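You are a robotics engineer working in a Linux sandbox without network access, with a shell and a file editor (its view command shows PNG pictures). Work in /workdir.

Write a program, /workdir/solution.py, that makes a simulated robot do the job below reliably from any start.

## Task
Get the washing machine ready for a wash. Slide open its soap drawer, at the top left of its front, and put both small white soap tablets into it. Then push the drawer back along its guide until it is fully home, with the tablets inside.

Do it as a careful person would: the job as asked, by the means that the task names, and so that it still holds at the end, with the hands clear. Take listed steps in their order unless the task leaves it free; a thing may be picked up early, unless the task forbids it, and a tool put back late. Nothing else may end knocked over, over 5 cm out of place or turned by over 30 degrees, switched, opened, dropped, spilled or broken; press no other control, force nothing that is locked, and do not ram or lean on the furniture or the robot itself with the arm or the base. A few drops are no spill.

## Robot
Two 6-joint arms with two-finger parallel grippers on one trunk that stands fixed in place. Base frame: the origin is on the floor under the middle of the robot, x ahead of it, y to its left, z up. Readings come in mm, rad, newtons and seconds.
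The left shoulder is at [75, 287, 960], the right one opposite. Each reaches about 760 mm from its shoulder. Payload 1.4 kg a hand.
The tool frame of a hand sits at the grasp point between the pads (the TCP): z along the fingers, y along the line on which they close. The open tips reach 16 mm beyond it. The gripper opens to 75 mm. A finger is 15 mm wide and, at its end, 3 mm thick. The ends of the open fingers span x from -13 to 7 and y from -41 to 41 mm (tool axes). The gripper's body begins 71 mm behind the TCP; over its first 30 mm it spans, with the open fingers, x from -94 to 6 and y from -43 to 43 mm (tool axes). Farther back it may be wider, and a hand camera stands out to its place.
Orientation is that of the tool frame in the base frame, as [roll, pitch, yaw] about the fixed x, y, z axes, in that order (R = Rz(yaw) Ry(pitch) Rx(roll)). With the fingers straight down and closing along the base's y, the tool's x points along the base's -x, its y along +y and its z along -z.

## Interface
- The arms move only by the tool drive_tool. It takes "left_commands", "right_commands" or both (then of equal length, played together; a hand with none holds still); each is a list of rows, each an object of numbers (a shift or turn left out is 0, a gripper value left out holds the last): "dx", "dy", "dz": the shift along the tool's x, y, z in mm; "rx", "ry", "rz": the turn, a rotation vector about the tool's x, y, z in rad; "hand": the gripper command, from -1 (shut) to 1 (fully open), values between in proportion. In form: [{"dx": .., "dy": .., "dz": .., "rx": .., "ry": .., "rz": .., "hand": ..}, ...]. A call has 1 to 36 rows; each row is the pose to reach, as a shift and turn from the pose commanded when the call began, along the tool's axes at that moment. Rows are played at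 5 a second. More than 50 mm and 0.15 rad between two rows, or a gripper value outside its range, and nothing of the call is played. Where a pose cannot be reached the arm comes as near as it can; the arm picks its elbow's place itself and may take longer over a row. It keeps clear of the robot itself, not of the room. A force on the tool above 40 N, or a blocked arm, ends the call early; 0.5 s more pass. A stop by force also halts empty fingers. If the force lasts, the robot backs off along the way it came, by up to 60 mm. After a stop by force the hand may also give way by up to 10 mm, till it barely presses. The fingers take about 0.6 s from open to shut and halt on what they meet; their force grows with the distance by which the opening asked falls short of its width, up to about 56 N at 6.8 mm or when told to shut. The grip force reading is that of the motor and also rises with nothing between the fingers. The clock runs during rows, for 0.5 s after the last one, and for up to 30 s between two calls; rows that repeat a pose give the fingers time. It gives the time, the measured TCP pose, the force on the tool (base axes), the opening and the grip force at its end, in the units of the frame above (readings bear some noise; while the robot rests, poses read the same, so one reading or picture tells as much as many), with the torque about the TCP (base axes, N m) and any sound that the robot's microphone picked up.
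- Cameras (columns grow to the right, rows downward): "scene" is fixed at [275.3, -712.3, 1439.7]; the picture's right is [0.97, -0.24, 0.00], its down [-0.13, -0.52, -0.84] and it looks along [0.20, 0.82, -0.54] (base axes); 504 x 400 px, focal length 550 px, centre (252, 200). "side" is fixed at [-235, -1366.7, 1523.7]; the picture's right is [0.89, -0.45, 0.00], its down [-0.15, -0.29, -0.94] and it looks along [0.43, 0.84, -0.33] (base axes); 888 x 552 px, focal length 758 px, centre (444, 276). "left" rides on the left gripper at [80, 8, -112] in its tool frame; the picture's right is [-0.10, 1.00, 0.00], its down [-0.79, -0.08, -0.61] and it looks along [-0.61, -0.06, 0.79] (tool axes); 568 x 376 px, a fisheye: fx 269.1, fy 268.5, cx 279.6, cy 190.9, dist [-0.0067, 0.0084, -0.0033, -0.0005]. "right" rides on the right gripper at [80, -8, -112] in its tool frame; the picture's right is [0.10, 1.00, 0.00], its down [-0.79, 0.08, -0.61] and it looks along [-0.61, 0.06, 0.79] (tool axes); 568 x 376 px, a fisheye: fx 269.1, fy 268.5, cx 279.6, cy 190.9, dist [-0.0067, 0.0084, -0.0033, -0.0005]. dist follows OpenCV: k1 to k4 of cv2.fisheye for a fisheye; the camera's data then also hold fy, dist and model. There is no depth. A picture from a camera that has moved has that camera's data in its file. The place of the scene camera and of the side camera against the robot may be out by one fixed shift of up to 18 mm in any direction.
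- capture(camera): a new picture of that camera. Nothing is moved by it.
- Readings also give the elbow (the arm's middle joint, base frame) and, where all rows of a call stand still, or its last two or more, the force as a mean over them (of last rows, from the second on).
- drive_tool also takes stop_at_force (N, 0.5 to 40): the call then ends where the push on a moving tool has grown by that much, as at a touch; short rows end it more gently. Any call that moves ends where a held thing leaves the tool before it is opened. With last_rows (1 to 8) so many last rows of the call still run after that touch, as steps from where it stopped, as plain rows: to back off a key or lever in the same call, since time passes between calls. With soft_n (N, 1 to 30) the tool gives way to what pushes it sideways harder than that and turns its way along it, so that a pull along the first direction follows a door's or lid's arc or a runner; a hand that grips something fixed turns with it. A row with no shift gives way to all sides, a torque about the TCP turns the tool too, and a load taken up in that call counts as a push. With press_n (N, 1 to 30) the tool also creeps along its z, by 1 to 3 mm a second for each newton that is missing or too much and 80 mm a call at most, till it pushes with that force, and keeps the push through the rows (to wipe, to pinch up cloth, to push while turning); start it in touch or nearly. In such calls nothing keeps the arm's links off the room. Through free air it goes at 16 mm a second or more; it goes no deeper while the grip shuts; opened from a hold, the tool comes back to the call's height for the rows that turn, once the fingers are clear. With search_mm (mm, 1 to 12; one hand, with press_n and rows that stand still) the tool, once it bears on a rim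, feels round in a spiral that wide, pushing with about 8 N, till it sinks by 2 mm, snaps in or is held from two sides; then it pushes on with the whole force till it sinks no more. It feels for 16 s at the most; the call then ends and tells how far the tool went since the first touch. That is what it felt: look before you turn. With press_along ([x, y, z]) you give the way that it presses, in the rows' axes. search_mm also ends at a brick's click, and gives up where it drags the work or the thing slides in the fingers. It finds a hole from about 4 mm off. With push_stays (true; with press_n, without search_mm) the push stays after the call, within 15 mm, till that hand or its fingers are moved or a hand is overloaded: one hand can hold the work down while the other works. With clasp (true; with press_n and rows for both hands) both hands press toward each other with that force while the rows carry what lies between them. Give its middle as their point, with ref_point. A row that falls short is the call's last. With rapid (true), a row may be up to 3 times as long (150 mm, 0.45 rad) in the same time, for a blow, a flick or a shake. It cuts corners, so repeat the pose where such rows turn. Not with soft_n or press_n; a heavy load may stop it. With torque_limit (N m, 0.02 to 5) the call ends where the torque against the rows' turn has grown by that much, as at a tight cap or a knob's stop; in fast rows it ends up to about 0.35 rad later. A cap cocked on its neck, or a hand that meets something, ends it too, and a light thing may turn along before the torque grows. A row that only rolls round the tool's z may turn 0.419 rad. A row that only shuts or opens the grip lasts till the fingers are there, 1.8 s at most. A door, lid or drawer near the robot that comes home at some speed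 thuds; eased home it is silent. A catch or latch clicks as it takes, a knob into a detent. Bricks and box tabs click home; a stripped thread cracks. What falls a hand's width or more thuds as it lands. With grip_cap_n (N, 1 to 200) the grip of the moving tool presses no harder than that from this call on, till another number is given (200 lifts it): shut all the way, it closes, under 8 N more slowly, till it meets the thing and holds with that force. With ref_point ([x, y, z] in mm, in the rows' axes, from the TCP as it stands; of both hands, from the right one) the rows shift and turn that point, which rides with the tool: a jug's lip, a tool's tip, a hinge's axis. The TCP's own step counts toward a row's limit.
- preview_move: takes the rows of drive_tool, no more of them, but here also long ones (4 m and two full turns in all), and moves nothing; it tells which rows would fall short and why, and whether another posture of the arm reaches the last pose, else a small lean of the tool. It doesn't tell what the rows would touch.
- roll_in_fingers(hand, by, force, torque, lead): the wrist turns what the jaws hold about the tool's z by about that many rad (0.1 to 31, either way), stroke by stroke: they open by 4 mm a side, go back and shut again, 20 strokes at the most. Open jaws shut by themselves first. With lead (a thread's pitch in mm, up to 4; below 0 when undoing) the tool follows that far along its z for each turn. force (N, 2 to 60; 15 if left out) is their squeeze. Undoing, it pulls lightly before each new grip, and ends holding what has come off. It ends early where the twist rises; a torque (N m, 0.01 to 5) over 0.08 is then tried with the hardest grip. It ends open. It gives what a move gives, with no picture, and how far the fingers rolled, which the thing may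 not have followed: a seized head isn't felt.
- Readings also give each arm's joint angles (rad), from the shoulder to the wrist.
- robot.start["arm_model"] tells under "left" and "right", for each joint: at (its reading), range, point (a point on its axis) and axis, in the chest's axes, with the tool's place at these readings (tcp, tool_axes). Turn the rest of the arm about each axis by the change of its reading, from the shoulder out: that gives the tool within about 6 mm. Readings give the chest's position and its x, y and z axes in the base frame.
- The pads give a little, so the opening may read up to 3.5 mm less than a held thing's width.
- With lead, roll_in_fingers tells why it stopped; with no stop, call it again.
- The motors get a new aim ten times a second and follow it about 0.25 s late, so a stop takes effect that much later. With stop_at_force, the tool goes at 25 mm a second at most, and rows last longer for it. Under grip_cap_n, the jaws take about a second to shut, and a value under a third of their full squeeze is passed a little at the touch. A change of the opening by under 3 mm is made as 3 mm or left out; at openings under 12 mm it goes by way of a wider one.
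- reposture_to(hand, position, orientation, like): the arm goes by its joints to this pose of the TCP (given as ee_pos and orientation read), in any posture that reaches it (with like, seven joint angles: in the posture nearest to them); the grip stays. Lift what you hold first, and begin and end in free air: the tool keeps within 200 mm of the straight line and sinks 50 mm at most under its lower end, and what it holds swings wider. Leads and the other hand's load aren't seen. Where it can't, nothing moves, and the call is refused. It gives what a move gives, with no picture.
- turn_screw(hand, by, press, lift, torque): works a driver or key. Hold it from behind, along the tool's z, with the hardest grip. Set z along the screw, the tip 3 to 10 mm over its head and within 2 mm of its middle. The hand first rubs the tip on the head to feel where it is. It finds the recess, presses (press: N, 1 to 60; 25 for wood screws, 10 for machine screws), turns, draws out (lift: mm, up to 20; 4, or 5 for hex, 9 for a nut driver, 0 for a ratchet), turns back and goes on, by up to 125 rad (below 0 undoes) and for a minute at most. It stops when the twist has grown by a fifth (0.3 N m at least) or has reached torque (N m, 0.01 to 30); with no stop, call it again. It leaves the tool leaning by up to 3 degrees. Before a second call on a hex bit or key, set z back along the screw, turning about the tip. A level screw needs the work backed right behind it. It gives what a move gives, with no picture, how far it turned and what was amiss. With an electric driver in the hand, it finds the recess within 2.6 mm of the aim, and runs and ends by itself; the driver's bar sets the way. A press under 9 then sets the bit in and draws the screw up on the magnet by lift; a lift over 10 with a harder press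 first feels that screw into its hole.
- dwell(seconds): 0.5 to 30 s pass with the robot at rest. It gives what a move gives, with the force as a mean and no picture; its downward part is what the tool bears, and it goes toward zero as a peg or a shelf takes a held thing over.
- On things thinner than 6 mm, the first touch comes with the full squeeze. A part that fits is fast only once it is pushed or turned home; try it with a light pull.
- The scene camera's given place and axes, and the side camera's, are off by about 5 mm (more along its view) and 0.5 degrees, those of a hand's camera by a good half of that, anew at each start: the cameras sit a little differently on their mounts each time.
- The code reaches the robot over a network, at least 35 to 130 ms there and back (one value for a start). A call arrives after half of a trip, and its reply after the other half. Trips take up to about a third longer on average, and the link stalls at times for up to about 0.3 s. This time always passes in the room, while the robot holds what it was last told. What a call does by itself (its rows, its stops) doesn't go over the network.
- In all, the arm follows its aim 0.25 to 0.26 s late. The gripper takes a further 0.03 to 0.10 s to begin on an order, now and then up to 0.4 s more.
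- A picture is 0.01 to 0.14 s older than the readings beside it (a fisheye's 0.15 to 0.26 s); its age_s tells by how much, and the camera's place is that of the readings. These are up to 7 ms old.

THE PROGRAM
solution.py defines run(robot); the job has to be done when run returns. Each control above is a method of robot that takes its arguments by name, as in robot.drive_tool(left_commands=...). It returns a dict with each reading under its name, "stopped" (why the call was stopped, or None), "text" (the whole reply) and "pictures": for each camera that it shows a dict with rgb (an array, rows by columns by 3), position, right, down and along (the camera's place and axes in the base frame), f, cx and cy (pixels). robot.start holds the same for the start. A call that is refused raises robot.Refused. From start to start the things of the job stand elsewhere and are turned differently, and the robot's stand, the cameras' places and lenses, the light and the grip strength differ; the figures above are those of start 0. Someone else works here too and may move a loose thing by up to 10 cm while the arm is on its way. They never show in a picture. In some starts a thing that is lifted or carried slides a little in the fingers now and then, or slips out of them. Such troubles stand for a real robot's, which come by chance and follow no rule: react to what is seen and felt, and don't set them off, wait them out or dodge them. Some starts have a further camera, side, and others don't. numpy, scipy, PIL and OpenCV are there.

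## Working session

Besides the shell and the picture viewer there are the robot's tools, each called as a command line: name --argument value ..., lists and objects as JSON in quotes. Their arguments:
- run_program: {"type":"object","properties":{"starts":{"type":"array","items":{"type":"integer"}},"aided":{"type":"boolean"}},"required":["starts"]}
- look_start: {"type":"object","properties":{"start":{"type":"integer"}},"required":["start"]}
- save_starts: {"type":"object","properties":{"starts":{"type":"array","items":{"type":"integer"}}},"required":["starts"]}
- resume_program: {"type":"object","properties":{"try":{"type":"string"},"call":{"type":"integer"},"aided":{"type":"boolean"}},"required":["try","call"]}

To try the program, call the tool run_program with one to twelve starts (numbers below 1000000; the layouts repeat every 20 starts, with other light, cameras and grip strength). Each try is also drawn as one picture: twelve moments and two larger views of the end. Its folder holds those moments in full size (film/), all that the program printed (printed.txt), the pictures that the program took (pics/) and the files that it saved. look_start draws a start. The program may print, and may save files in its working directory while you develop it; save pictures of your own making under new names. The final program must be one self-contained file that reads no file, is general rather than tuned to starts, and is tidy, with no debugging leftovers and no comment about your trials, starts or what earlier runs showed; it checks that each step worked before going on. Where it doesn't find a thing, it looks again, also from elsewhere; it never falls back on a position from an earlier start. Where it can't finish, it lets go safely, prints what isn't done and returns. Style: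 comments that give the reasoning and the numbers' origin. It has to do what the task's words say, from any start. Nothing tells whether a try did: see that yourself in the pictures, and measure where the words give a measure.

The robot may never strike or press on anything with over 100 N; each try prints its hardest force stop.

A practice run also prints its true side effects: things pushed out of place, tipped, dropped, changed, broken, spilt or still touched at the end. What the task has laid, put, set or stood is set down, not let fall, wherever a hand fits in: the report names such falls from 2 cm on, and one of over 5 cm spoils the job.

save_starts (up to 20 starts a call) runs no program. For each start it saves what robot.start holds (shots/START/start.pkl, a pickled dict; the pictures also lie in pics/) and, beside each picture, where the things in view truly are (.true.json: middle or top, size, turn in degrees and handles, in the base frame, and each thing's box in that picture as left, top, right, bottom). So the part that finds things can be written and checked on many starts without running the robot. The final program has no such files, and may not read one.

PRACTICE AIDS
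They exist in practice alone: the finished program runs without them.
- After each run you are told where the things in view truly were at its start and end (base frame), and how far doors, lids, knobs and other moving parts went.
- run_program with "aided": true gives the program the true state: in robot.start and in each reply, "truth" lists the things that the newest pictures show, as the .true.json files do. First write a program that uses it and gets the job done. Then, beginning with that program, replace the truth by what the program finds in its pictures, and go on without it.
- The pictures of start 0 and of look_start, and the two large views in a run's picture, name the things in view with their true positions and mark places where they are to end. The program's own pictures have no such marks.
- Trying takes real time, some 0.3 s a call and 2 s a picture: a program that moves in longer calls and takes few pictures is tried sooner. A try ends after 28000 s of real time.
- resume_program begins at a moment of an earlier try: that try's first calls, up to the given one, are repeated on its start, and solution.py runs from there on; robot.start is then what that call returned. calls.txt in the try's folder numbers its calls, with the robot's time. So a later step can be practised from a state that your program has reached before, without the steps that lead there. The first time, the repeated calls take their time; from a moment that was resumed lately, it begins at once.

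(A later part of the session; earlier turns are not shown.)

View /workdir/pics/m_scene.png

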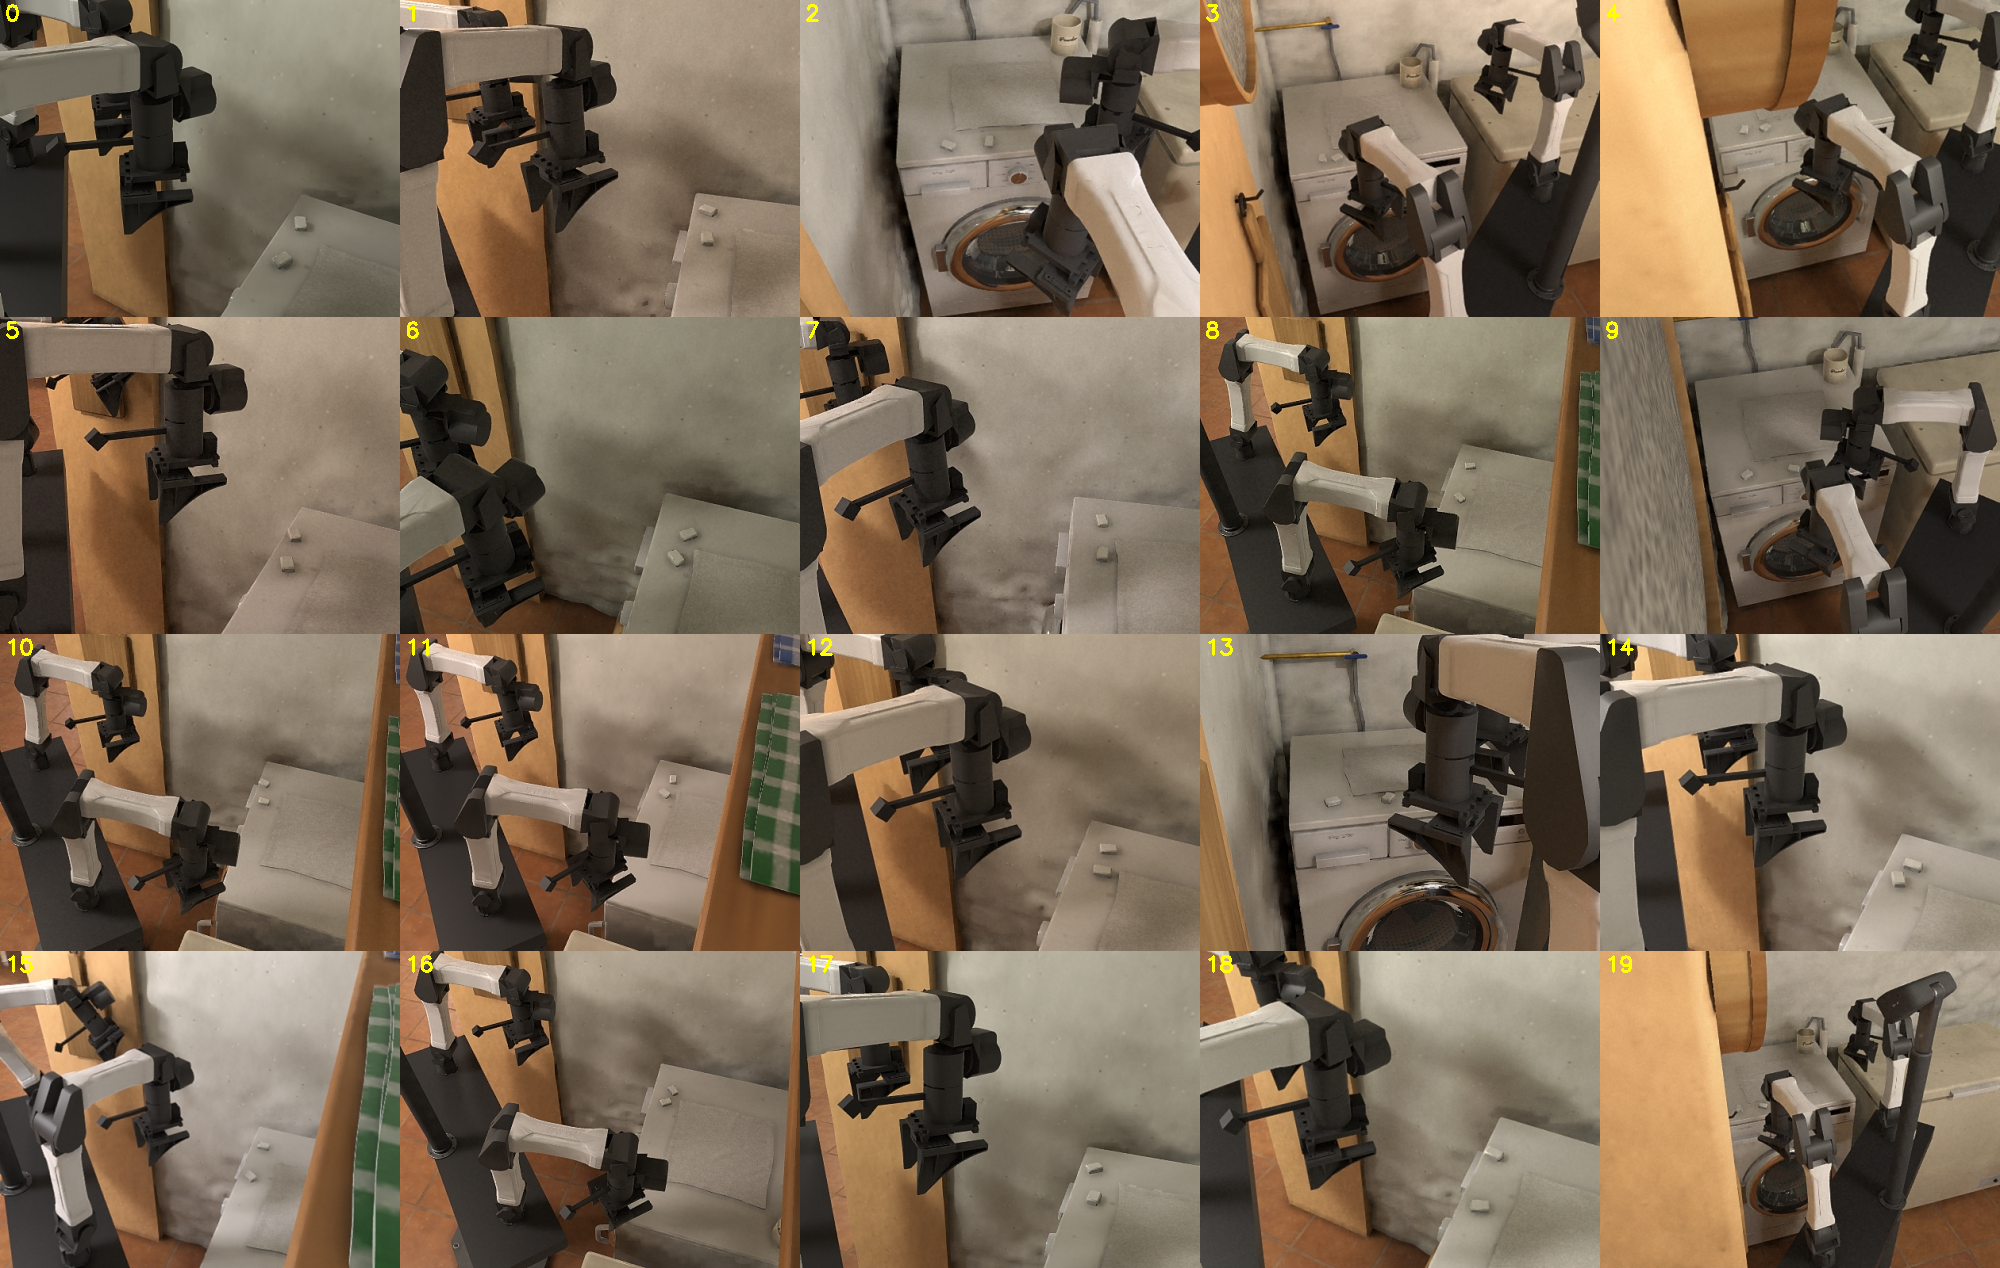

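View /workdir/pics/m_right.png

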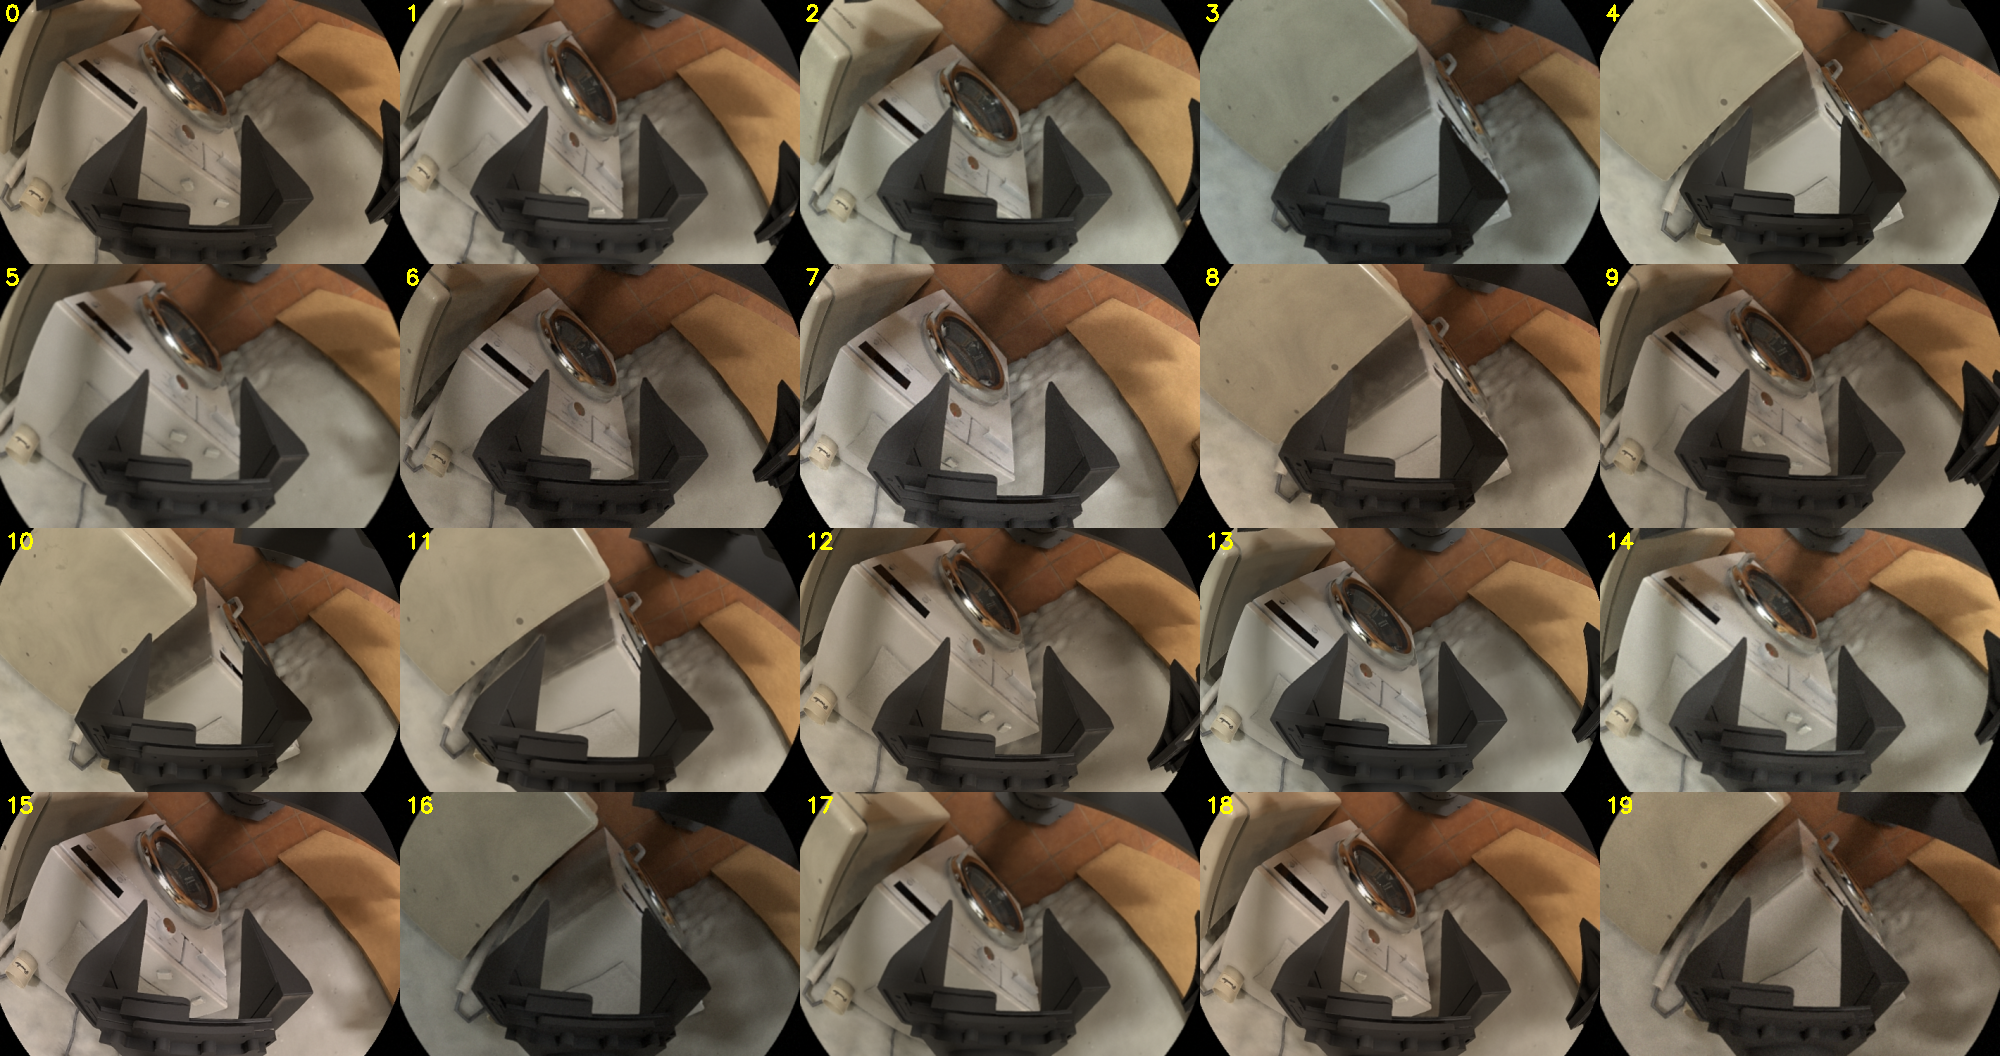

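View /workdir/pics/m_side.png

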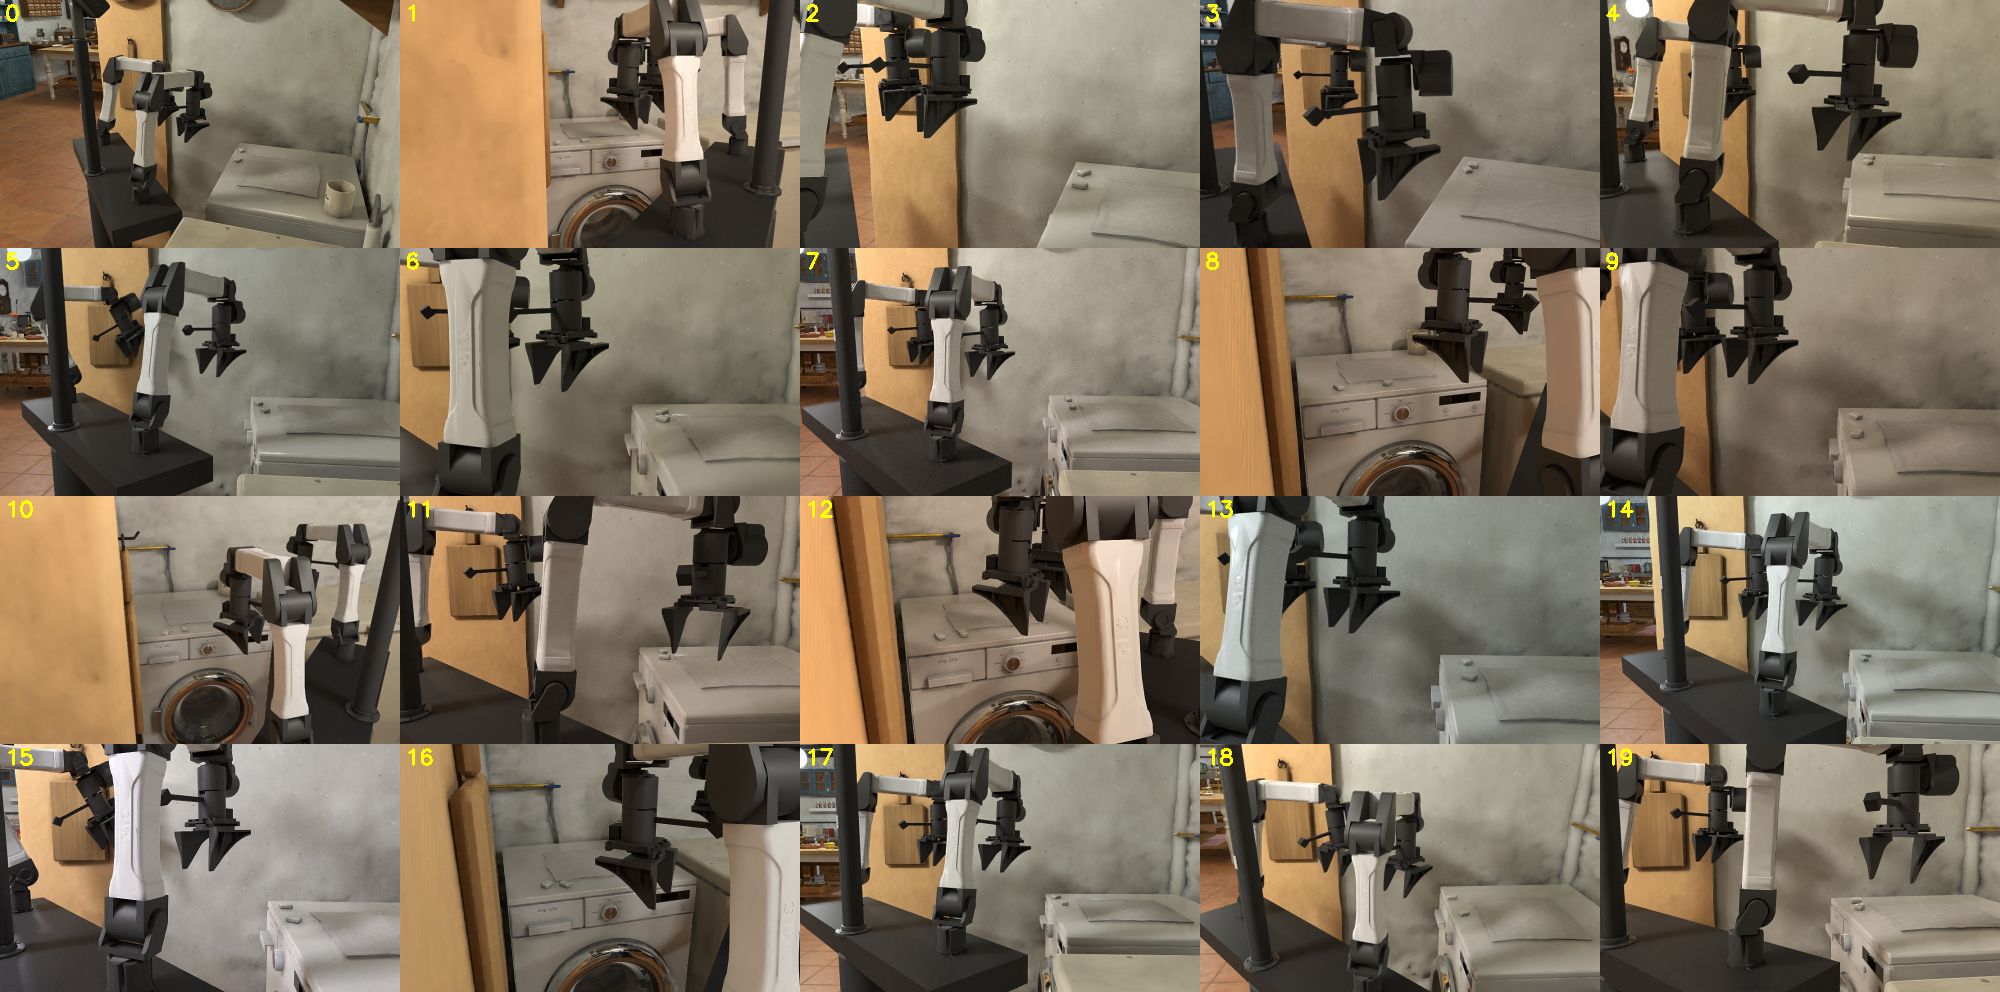

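```bash
cd /workdir; cat > crop.py <<'E'
import pickle, numpy as np, cv2, json
ims=[]
for i,cam in ((13,'scene'),(2,'scene'),(8,'side'),(12,'side'),(16,'side'),(1,'side'),(6,'side'),(19,'side'),(6,'scene'),(7,'scene'),(13,'side'),(15,'side')):
    s=pickle.load(open(f'shots/{i}/start.pkl','rb'))
    p=s['pictures'][cam]
    th=[t for t in json.load(open(f'shots/{i}/pics/000_{cam}.true.json'))['things'] if 'drawer' in t['name']][0]
    h=np.array(th['handles'][0])+[0,0,40]-p['position']
    u=p['cx']+p['f']*h@p['right']/(h@p['along']); v=p['cy']+p['f']*h@p['down']/(h@p['along'])
    r=int(170*p['f']/(h@p['along']))
    im=np.pad(p['rgb'][:,:,::-1],((300,300),(300,300),(0,0)))
    c=im[int(v)+300-r:int(v)+300+r,int(u)+300-r:int(u)+300+r]
    ims.append(cv2.resize(c,(500,500),interpolation=cv2.INTER_CUBIC))
cv2.imwrite('pics/crop.png',np.vstack([np.hstack(ims[r*4:r*4+4]) for r in range(3)]))
E
python3 crop.py
```

```text
(no output)
```

View /workdir/pics/crop.png

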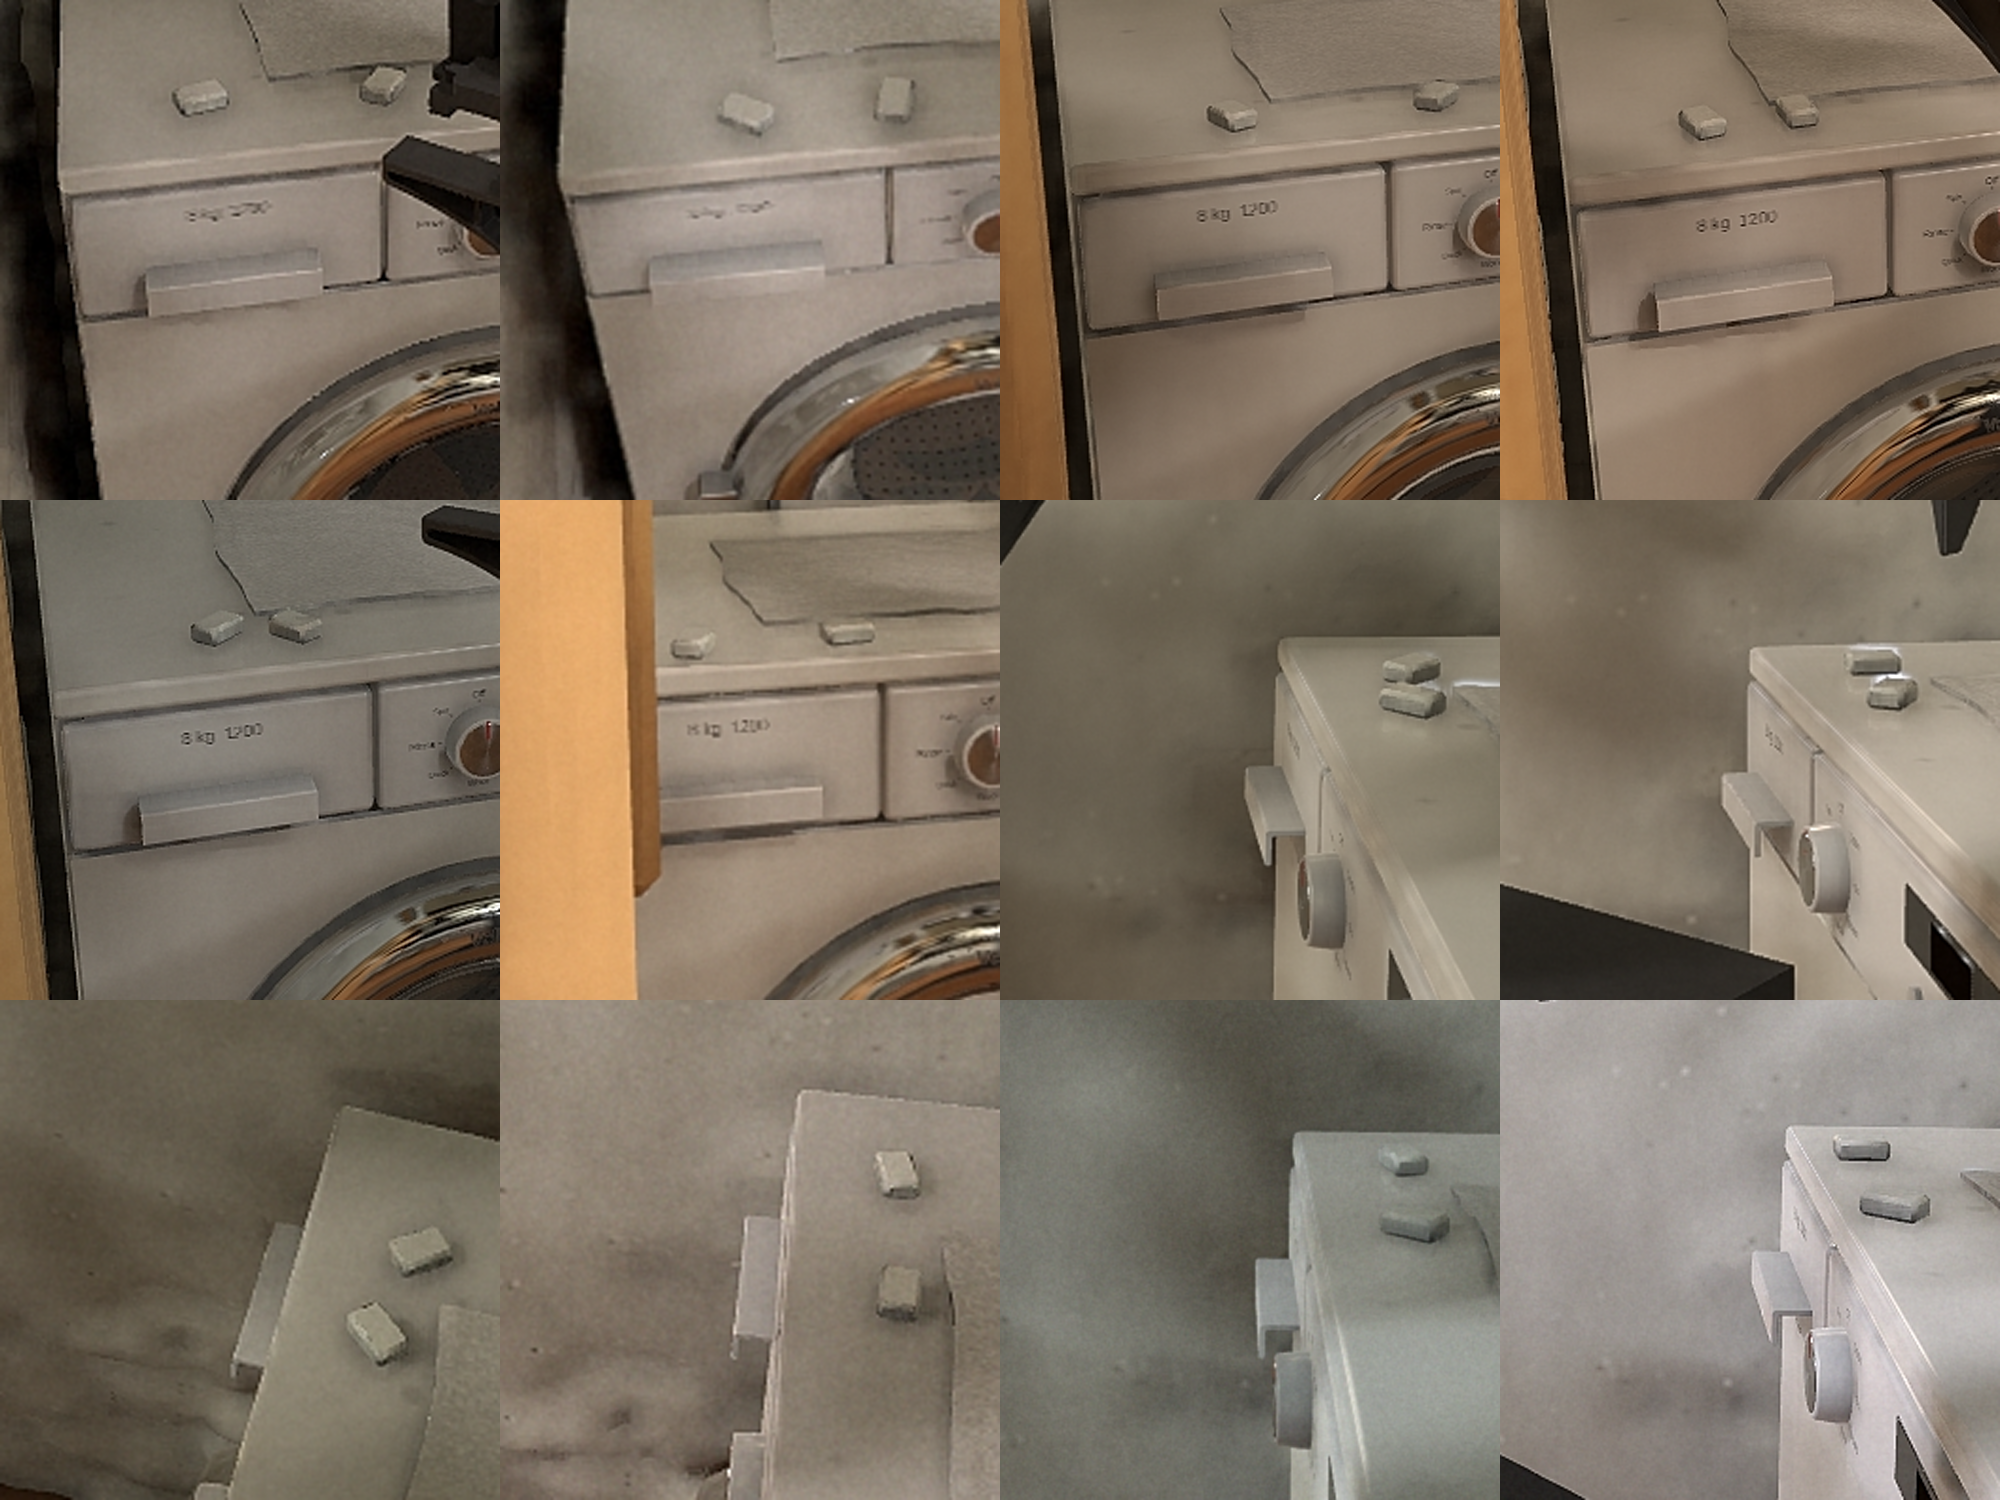

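```bash
cd /workdir; cat > crop2.py <<'E'
import pickle, numpy as np, cv2, json
from scipy.spatial.transform import Rotation as Ro
ims=[]
for i,cam,h in ((3,'side','right'),(4,'side','right'),(11,'side','right'),(19,'side','right'),(2,'side','right'),(6,'side','right'),(12,'side','left'),(16,'side','left')):
    s=pickle.load(open(f'shots/{i}/start.pkl','rb'))
    p=s['pictures'][cam]
    P=np.array(s[h+'_ee_pos']); R=Ro.from_euler('xyz',s[h+'_orientation']).as_matrix()
    def pr(q):
        h=P+R@np.array(q,float)-p['position']
        return np.array([p['cx']+p['f']*h@p['right']/(h@p['along']), p['cy']+p['f']*h@p['down']/(h@p['along'])]),h@p['along']
    (u,v),d=pr([-10,0,-100])
    r=int(150*p['f']/d)
    im=np.pad(p['rgb'][:,:,::-1],((300,300),(300,300),(0,0)))
    c=im[int(v)+300-r:int(v)+300+r,int(u)+300-r:int(u)+300+r]
    c=(255*(c/255.)**0.5).astype(np.uint8)
    c=cv2.resize(c,(500,500),interpolation=cv2.INTER_CUBIC)
    def px(q): 
        a,_=pr(q); return tuple(((a-[int(u)-r,int(v)-r])*250/r).astype(int).tolist())
    b=[(-94,-43),(6,-43),(6,43),(-94,43)]
    for k in range(4):
        cv2.line(c,px([*b[k],-71]),px([*b[(k+1)%4],-71]),(0,255,0),1)
    for q in ([0,37.5,16],[0,-37.5,16],[80,0,-112]): cv2.circle(c,px(q),3,(0,0,255),-1)
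    ims.append(c)
cv2.imwrite('pics/crop.png',np.vstack([np.hstack(ims[r*4:r*4+4]) for r in range(2)]))
E
python3 crop2.py
```

```text
(no output)
```

View /workdir/pics/crop.png

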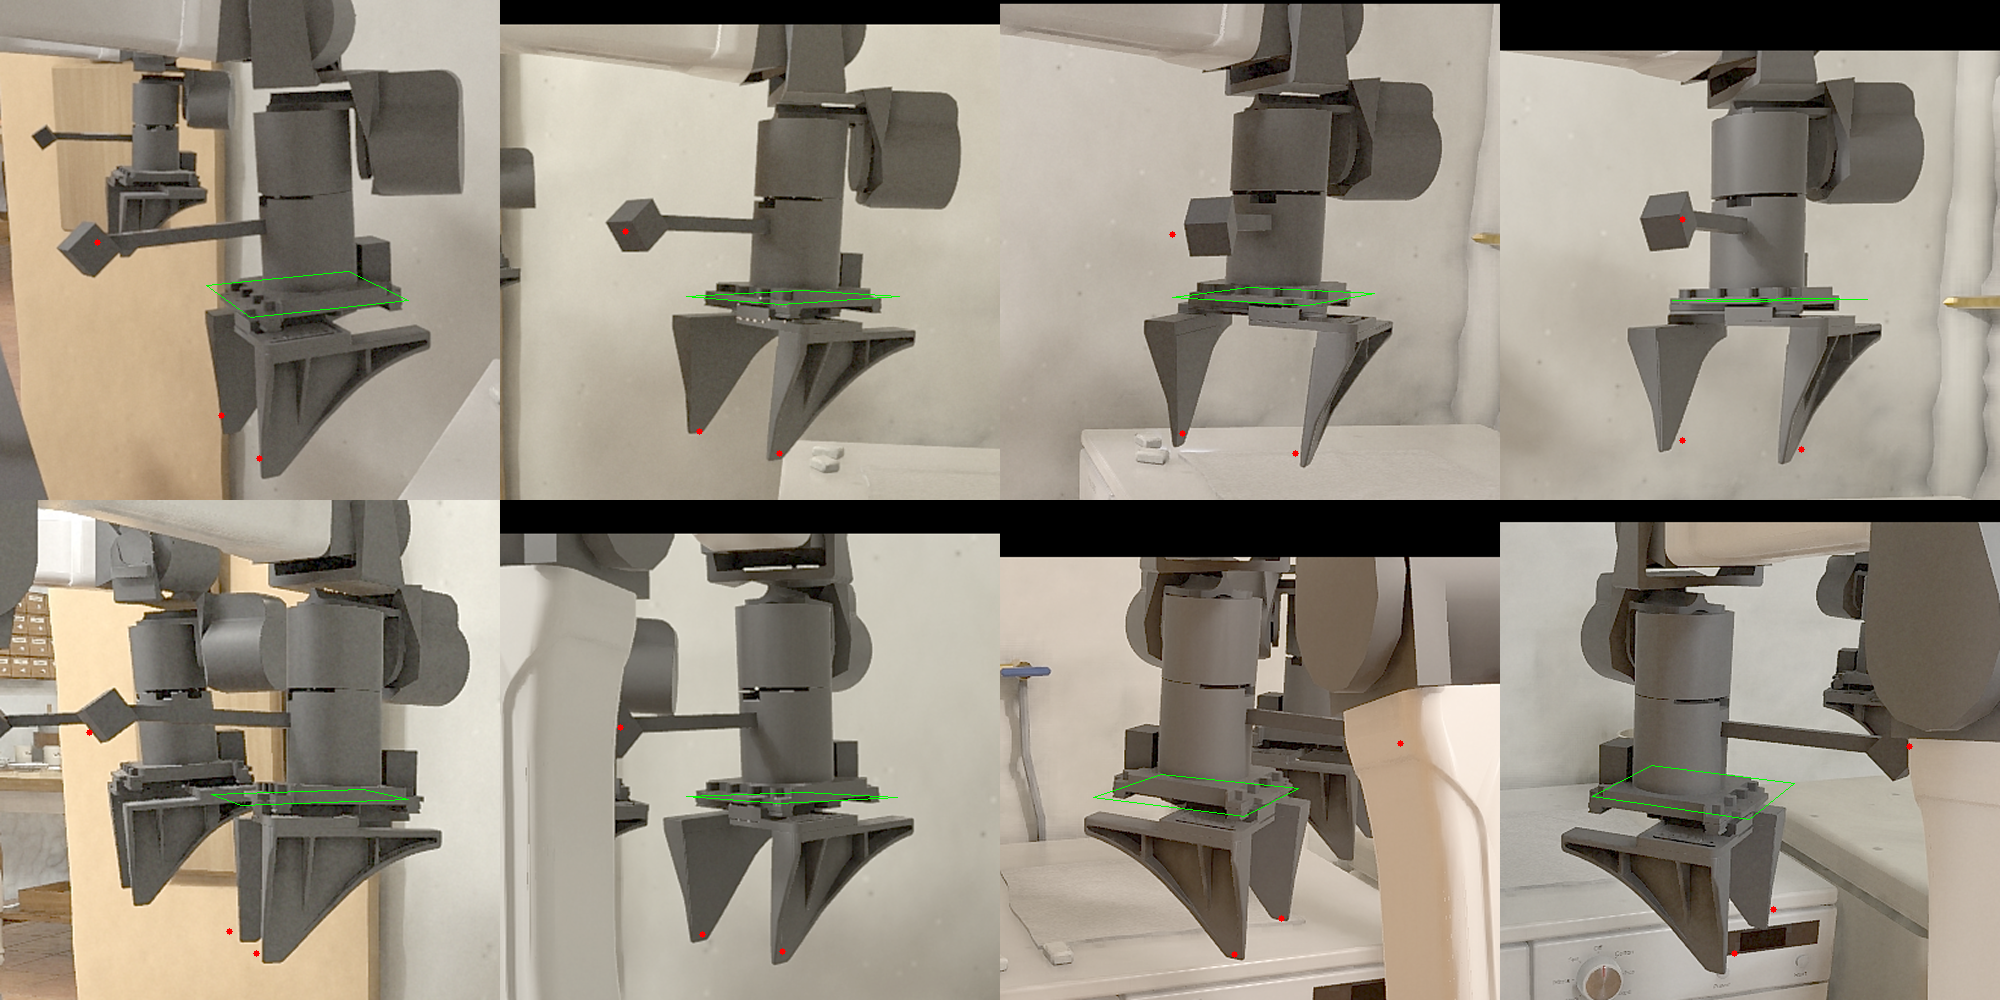

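```bash
cd /workdir; cat > kin.py <<'E'
import numpy as np, pickle
from scipy.spatial.transform import Rotation as Ro
def rot(v): return Ro.from_rotvec(v).as_matrix()
J=[0,1,3,4,5,6]
class Arm:
    def __init__(s,start,h):
        m=start['arm_model'][h]
        s.at=np.array(m['at'])[J]; s.rng=np.array(m['range'])[J]
        C=np.array(start['chest axes']).T; c=np.array(start['chest position'])
        s.pt=np.array(m['point'])[J]@C.T+c; s.ax=np.array(m['axis'])[J]@C.T
        s.ax/=np.linalg.norm(s.ax,axis=1)[:,None]
        s.tcp=C@m['tcp']+c; s.R0=C@np.array(m['tool_axes']).T
    def fk(s,q):
        R=np.eye(3); t=np.zeros(3); P=[];A=[]
        for i in range(6):
            P.append(R@s.pt[i]+t); A.append(R@s.ax[i])
            r=rot(s.ax[i]*(q[i]-s.at[i]))
            t=t+R@(s.pt[i]-r@s.pt[i]); R=R@r
        return R@s.tcp+t,R@s.R0,np.array(P),np.array(A)
if __name__=='__main__':
    np.set_printoptions(precision=3,suppress=True)
    for i in (0,3,5):
      st=pickle.load(open(f'shots/{i}/start.pkl','rb'))
      for h in ('left','right'):
        a=Arm(st,h)
        p,R,P,A=a.fk(np.array(st[h+'_joint angles'])[J]); print(p-st[h+'_ee_pos'],Ro.from_matrix(R.T@Ro.from_euler('xyz',st[h+'_orientation']).as_matrix()).as_rotvec())
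        p,R,P,A=a.fk(np.array([0,0,np.pi/2,0,np.pi/2,0])); print(h,p,'\n',R,'\n',np.hstack([P,A]))
E
python3 kin.py | head -60
```

```text
[-0.235  0.135 -0.205] [ 0.003 -0.001 -0.001]
left [ 565.182  300.086 1240.031] 
 [[ 0. -0.  1.]
 [ 0.  1.  0.]
 [-1. -0. -0.]] 
 [[  59.88   299.924  919.1      0.       0.      -1.   ]
 [  79.912  299.925  960.      -0.       1.       0.   ]
 [  79.861  299.934 1224.008   -0.       1.       0.   ]
 [ 324.888  300.013 1283.975   -0.       1.       0.   ]
 [ 398.84   300.04  1323.473    0.       0.       1.   ]
 [ 434.19   300.008 1283.966   -1.      -0.       0.   ]]
[-0.042 -0.192 -0.006] [ 0.    -0.    -0.002]
right [ 565.4   -299.866 1239.954] 
 [[ 0.    -0.001  1.   ]
 [-0.     1.     0.001]
 [-1.    -0.    -0.   ]] 
 [[  60.12  -300.076  919.1      0.       0.       1.   ]
 [  80.11  -300.027  960.      -0.       1.       0.   ]
 [  80.104 -300.054 1224.023   -0.       1.      -0.   ]
 [ 325.113 -299.964 1283.971   -0.       1.      -0.   ]
 [ 399.096 -299.898 1323.439    0.       0.      -1.   ]
 [ 434.415 -299.899 1284.009    1.       0.001   -0.   ]]
[-0.002 -0.413 -0.064] [-0.    -0.     0.001]
left [ 565.292  300.128 1240.1  ] 
 [[-0. -0.  1.]
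 [ 0.  1.  0.]
 [-1.  0. -0.]] 
 [[  59.98   299.924  919.2      0.       0.      -1.   ]
 [  79.98   299.932  960.1     -0.       1.       0.   ]
 [  79.988  299.924 1224.154   -0.       1.       0.   ]
 [ 324.957  299.983 1284.146   -0.       1.       0.   ]
 [ 399.028  300.011 1323.643    0.       0.       1.   ]
 [ 434.261  300.042 1284.127   -1.      -0.       0.   ]]
[0.433 0.144 0.272] [ 0. -0. -0.]
right [ 565.458 -299.854 1240.032] 
 [[ 0. -0.  1.]
 [-0.  1.  0.]
 [-1. -0.  0.]] 
 [[  60.22  -300.076  919.2      0.       0.       1.   ]
 [  80.162 -300.039  960.1     -0.       1.       0.   ]
 [  80.194 -300.05  1224.09    -0.       1.       0.   ]
 [ 325.231 -299.976 1284.088   -0.       1.      -0.   ]
 [ 399.159 -299.889 1323.547    0.       0.      -1.   ]
 [ 434.535 -299.884 1284.1      1.       0.       0.   ]]
[ 0.261 -0.23   0.204] [-0.002 -0.001  0.001]
left [ 565.164  299.858 1239.989] 
 [[ 0.  0.  1.]
 [ 0.  1. -0.]
 [-1.  0.  0.]] 
 [[  59.9    299.9    919.       0.       0.      -1.   ]
 [  79.891  299.837  959.9      0.       1.       0.   ]
 [  79.897  299.864 1223.934    0.       1.       0.   ]
 [ 324.846  299.889 1283.904    0.       1.       0.   ]
 [ 398.875  299.889 1323.475   -0.      -0.       1.   ]
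 [ 434.145  299.903 1283.995   -1.       0.      -0.   ]]
[ 0.167 -0.018 -0.197] [ 0.    -0.    -0.001]
right [ 565.178 -300.097 1240.   ] 
 [[ 0. -0.  1.]
 [-0.  1.  0.]
 [-1. -0.  0.]] 
```

```bash
cd /workdir; cat > kin2.py <<'E'
import numpy as np, pickle, json, glob
from scipy.spatial.transform import Rotation as Ro
def rot(v): return Ro.from_rotvec(v).as_matrix()
BASE={'left':np.array([60,300,960.]),'right':np.array([60,-300,960.])}
L1,L2,B=264.,np.hypot(245,60),np.arctan2(60,245)
def ik(h,p,R):
    """returns q(6, canonical signs), stretch"""
    W=p-R@[44,0,166.3]-BASE[h]
    az=np.arctan2(W[1],W[0]); e=np.array([np.cos(az),np.sin(az),0]); l=np.array([-e[1],e[0],0])
    z=R[:,2]; pit=np.arctan2(-z[2],z@e); yaw=np.arcsin(np.clip(z@l,-1,1))
    d=e*np.cos(pit)-np.array([0,0,np.sin(pit)])
    x0=-e*np.sin(pit)-np.array([0,0,np.cos(pit)]); y0=np.cross(z,x0)
    q6=np.arctan2(R[:,0]@y0,R[:,0]@x0)
    r=W@e-20-74*np.cos(pit); zz=W[2]+74*np.sin(pit); D=np.hypot(r,zz)
    c=np.clip((D*D-L1*L1-L2*L2)/(2*L1*L2),-1,1); bend=np.arccos(c)
    q2=np.arctan2(r,zz)-np.arctan2(L2*np.sin(bend),L1+L2*np.cos(bend)); q3=bend+B
    q4=pit-(q2+q3-np.pi/2)
    return np.array([az,q2,q3,q4,yaw,q6]),D
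def truth(i):
    th={}
    for f in glob.glob(f'shots/{i}/pics/*.true.json'):
        for t in json.load(open(f))['things']: th[(t['name'],tuple(t['centre']))]=t
    return list(th.values())
N=np.array([-1,1,0])/2**.5; U=np.array([-1,-1,0])/2**.5
def cloud(g,side=-1):
    P=[]
    for s in (1,-1):
        P+=[(7,s*(g/2+25),-50),(-95,s*(g/2+15),-48),(-95,s*g/2,-48),(-55,s*g/2,-25),(-55,s*(g/2+10),-25),(6,s*43,-71),(-94,s*43,-71)]
    for a in np.arange(0,6.28,.5):
        for z in (-100,-140,-190): P.append((-44+30*np.cos(a),30*np.sin(a),z))
    for v in np.array(np.meshgrid([-1,1],[-1,1],[-1,1])).reshape(3,-1).T:
        P.append(np.array([85,8*side,-118])+rot([0,-.66,0])@(v*13))
    return np.array(P,float)
if __name__=='__main__':
  for i in range(20):
    T=truth(i); H=np.array([t for t in T if 'drawer' in t['name']][0]['handles'][0])*[1,1,0]
    for t in T:
        if 'tablet' not in t['name']: continue
        c=np.array(t['centre']); out=f"{i} u={(c-H)@U:.0f} n={(c-H)@N:.0f} yaw={t['yaw']}"
        for h in ('right','left'):
            best=None;C=cloud(50)
            for az in np.radians(np.arange(-180,180,5)):
                for al in np.radians(np.arange(0,75,2.5)):
                    z=np.array([np.cos(az)*np.sin(al),np.sin(az)*np.sin(al),-np.cos(al)])
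                    for sg in (1,-1):
                        y=sg*np.array([-np.sin(az),np.cos(az),0]); R=np.array([np.cross(y,z),y,z]).T
                        p=c-z*8+[0,0,3]
                        q,D=ik(h,p,R)
                        if D>508 or abs(q[5])>2 or abs(q[3])>1.5 or abs(q[4])>1.5: continue
                        Q=p+C@R.T; cl=np.maximum(Q[:,2]-850,(Q-H)@N+20).min()
                        if cl<8: continue
                        mis=abs((np.degrees(az)-t['yaw']+45)%90-45)
                        cost=np.degrees(al)+mis
                        if best is None or cost<best[0]: best=(cost,np.degrees(al),np.degrees(az),sg,mis,cl,D)
            out+=f' | {h} '+('none' if best is None else ' '.join(f'{v:.0f}' for v in best[1:]))
        print(out)
E
python3 kin2.py
```

```text
0 u=2 n=-63 yaw=-112.0 | right 42 -20 1 2 48 507 | left 55 -25 1 3 38 507
0 u=120 n=-69 yaw=-159.0 | right 2 -65 -1 4 41 508 | left 60 -70 1 1 33 501
1 u=-18 n=-61 yaw=113.0 | right 45 25 1 2 24 504 | left 72 -40 1 27 21 507
1 u=92 n=-66 yaw=-126.0 | right 30 -35 1 1 57 506 | left 70 -35 1 1 23 503
2 u=16 n=-64 yaw=10.0 | right 55 10 1 0 19 503 | left none
2 u=117 n=-64 yaw=119.0 | right 38 30 1 1 42 498 | left none
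3 u=0 n=-78 yaw=-45.0 | right 70 -25 1 20 23 506 | left none
3 u=46 n=-69 yaw=75.0 | right 48 -15 1 0 44 506 | left none
4 u=-15 n=-83 yaw=-65.0 | right 60 5 1 20 9 501 | left none
4 u=50 n=-77 yaw=75.0 | right 48 -15 1 0 44 505 | left none
5 u=25 n=-49 yaw=73.0 | right 25 75 -1 2 17 506 | left 68 -20 1 3 26 504
5 u=122 n=-67 yaw=-110.0 | right 0 -110 1 0 43 484 | left 72 -30 1 10 21 506
6 u=6 n=-100 yaw=175.0 | right 58 -5 1 0 12 506 | left none
6 u=74 n=-86 yaw=92.0 | right 40 0 1 2 36 502 | left none
7 u=-11 n=-93 yaw=-124.0 | right 70 -30 1 4 23 504 | left none
7 u=100 n=-93 yaw=-140.0 | right 38 40 1 0 42 506 | left none
8 u=7 n=-81 yaw=-22.0 | right 63 -20 1 2 31 508 | left none
8 u=160 n=-79 yaw=-85.0 | right 22 5 1 0 61 503 | left none
9 u=7 n=-69 yaw=-102.0 | right 45 -10 1 2 46 499 | left none
9 u=153 n=-59 yaw=24.0 | right 0 -65 -1 1 43 500 | left 70 -65 1 1 23 504
10 u=15 n=-46 yaw=115.0 | right 53 20 1 5 14 504 | left none
10 u=99 n=-65 yaw=134.0 | right 45 45 1 1 24 502 | left none
11 u=-12 n=-95 yaw=-125.0 | right 72 -20 1 15 21 506 | left none
11 u=61 n=-83 yaw=107.0 | right 42 15 1 2 30 498 | left none
12 u=-13 n=-85 yaw=151.0 | right 38 60 1 1 42 508 | left 60 -30 1 1 33 505
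12 u=56 n=-87 yaw=-40.0 | right 7 -50 -1 10 36 506 | left 60 -40 1 0 33 500
13 u=-10 n=-95 yaw=-121.0 | right 58 -25 1 6 35 507 | left none
13 u=120 n=-86 yaw=-79.0 | right 22 10 1 1 61 500 | left none
14 u=0 n=-78 yaw=-45.0 | right 30 45 1 0 57 503 | left 58 -45 1 0 35 505
14 u=53 n=-63 yaw=69.0 | right 5 75 -1 6 38 497 | left 55 -20 1 1 38 507
15 u=-12 n=-66 yaw=133.0 | right 38 45 1 2 42 505 | left 70 -45 1 2 23 507
15 u=123 n=-61 yaw=100.0 | right 0 -80 1 0 43 501 | left 72 -70 1 10 21 504
16 u=9 n=-90 yaw=88.0 | right 42 0 1 2 30 507 | left none
16 u=63 n=-77 yaw=171.0 | right 32 -10 1 1 54 503 | left none
17 u=-2 n=-59 yaw=-8.0 | right 55 -5 1 3 38 507 | left none
17 u=108 n=-76 yaw=-141.0 | right 35 40 1 1 48 500 | left none
18 u=20 n=-49 yaw=125.0 | right 38 35 1 0 42 502 | left 70 -55 1 0 23 504
18 u=161 n=-66 yaw=-24.0 | right 0 -110 1 4 43 492 | left 72 -30 1 6 21 503
19 u=-4 n=-93 yaw=131.0 | right 40 40 1 1 36 500 | left none
19 u=94 n=-80 yaw=12.0 | right 18 10 1 2 58 499 | left 72 -45 1 33 21 508
```

```bash
cd /workdir; mkdir -p dev; cat > dev/base.py <<'E'
import numpy as np, cv2, pickle, time
from scipy.spatial.transform import Rotation as Ro
np.set_printoptions(precision=1,suppress=True,linewidth=200)
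def rot(v): return Ro.from_rotvec(v).as_matrix()
def rv(R): return Ro.from_matrix(R).as_rotvec()
def unit(v): v=np.array(v,float); return v/np.linalg.norm(v)
N=unit([-1,1,0]); U=unit([-1,-1,0]); Z=np.array([0,0,1.])
def frame(z,x):
    z=unit(z); x=unit(x-z*(np.dot(x,z))); return np.array([x,np.cross(z,x),z]).T
def down(az,al,roll=0):
    az,al,roll=np.radians([az,al,roll])
    z=np.array([np.cos(az)*np.sin(al),np.sin(az)*np.sin(al),-np.cos(al)]); y=np.array([-np.sin(az),np.cos(az),0])
    return np.array([np.cross(y,z),y,z]).T@rot([0,0,roll])
class Bot:
    def __init__(s,robot):
        s.r=robot; s.last=robot.start; s.log=[]
        s.cmd={h:s.pose(h) for h in('left','right')}
        s.truth=robot.start.get('truth')
    def pose(s,h):
        return np.array(s.last[h+'_ee_pos']),Ro.from_euler('xyz',s.last[h+'_orientation']).as_matrix()
    def show(s,h,tag=''):
        p,R=s.pose(h); c,C=s.cmd[h]; l=s.last
        print(tag,h,'t',l['t'],'p',p,'err',p-c,np.degrees(rv(R@C.T)),'F',l[h+'_ft_force'],'gap',l[h+'_finger_gap'],l[h+'_grip_force'],'q',l[h+'_joint angles'],l['stopped'])
    def go(s,h,p=None,R=None,hand=None,step=30,turn=.12,hold=1,tag='',**kw):
        p0,R0=s.cmd[h]; p=p0 if p is None else np.array(p,float); R=R0 if R is None else R
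        d=R0.T@(p-p0); w=rv(R0.T@R); n=int(max(1,np.ceil(np.linalg.norm(d)/step),np.ceil(np.linalg.norm(w)/turn)))
        rows=[]
        for k in list(range(1,n+1))+[n]*hold:
            row=dict(zip(('dx','dy','dz','rx','ry','rz'),map(float,np.r_[d,w]*k/n)))
            if hand is not None: row['hand']=hand
            rows.append(row)
        s.last=s.r.drive_tool(**{h+'_commands':rows},**kw); s.cmd[h]=(p,R); s.show(h,tag)
        if s.last['stopped']: print(s.last['text']); s.cmd[h]=s.pose(h)
        return s.last
    def snap(s,cam,tag=''):
        r=s.r.capture(camera=cam); s.log.append(dict(tag=tag,cam=cam,pic=r['pictures'][cam],last={k:v for k,v in s.last.items() if k!='pictures'},truth=r.get('truth')))
        return r['pictures'][cam]
    def save(s): pickle.dump(s.log,open('log.pkl','wb'))
E
cat > dev/e1.py <<'E'
def run(robot):
    b=Bot(robot)
    print(b.truth)
    T=b.truth if isinstance(b.truth,list) else b.truth['things']
    H=np.array([t for t in T if 'drawer' in t['name']][0]['handles'][0])
    def M(u,n,z): return H*[1,1,0]+U*u+N*n+Z*z
    try:
        Rl=frame(-N*np.cos(.35)-Z*np.sin(.35),-U)
        r=b.go('left',M(60,230,950),down(-45,45)); print(r['text']); print(r.keys(), r['pictures'].keys())
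        b.snap('left','a')
        b.go('left',M(60,180,880),down(-45,20)); b.snap('left','b')
        b.go('left',M(60,120,830),down(-45,25)); b.snap('left','c')
        b.go('left',M(60,180,830),Rl); b.snap('left','d')
        b.go('left',M(30,110,790),Rl); b.snap('left','e'); b.snap('scene'); b.snap('side')
        b.go('left',M(30,60,772),Rl); b.snap('left','f')
        b.go('left',hand=-1,hold=5); b.snap('left','g')
        b.go('left',M(30,180,830),Rl,hand=1)
        b.go('left',M(60,300,950),Rl)
        b.go('right',M(150,20,1000),down(0,0)); b.snap('right','h')
        b.go('right',M(120,0,940),down(0,10)); b.snap('right','i')
        b.go('right',M(80,-20,920),down(-30,20)); b.snap('right','j')
        b.go('right',M(100,-50,920),down(20,30)); b.snap('right','k')
    finally: b.save()
E
cat dev/base.py dev/e1.py > solution.py
```

```text
(no output)
```

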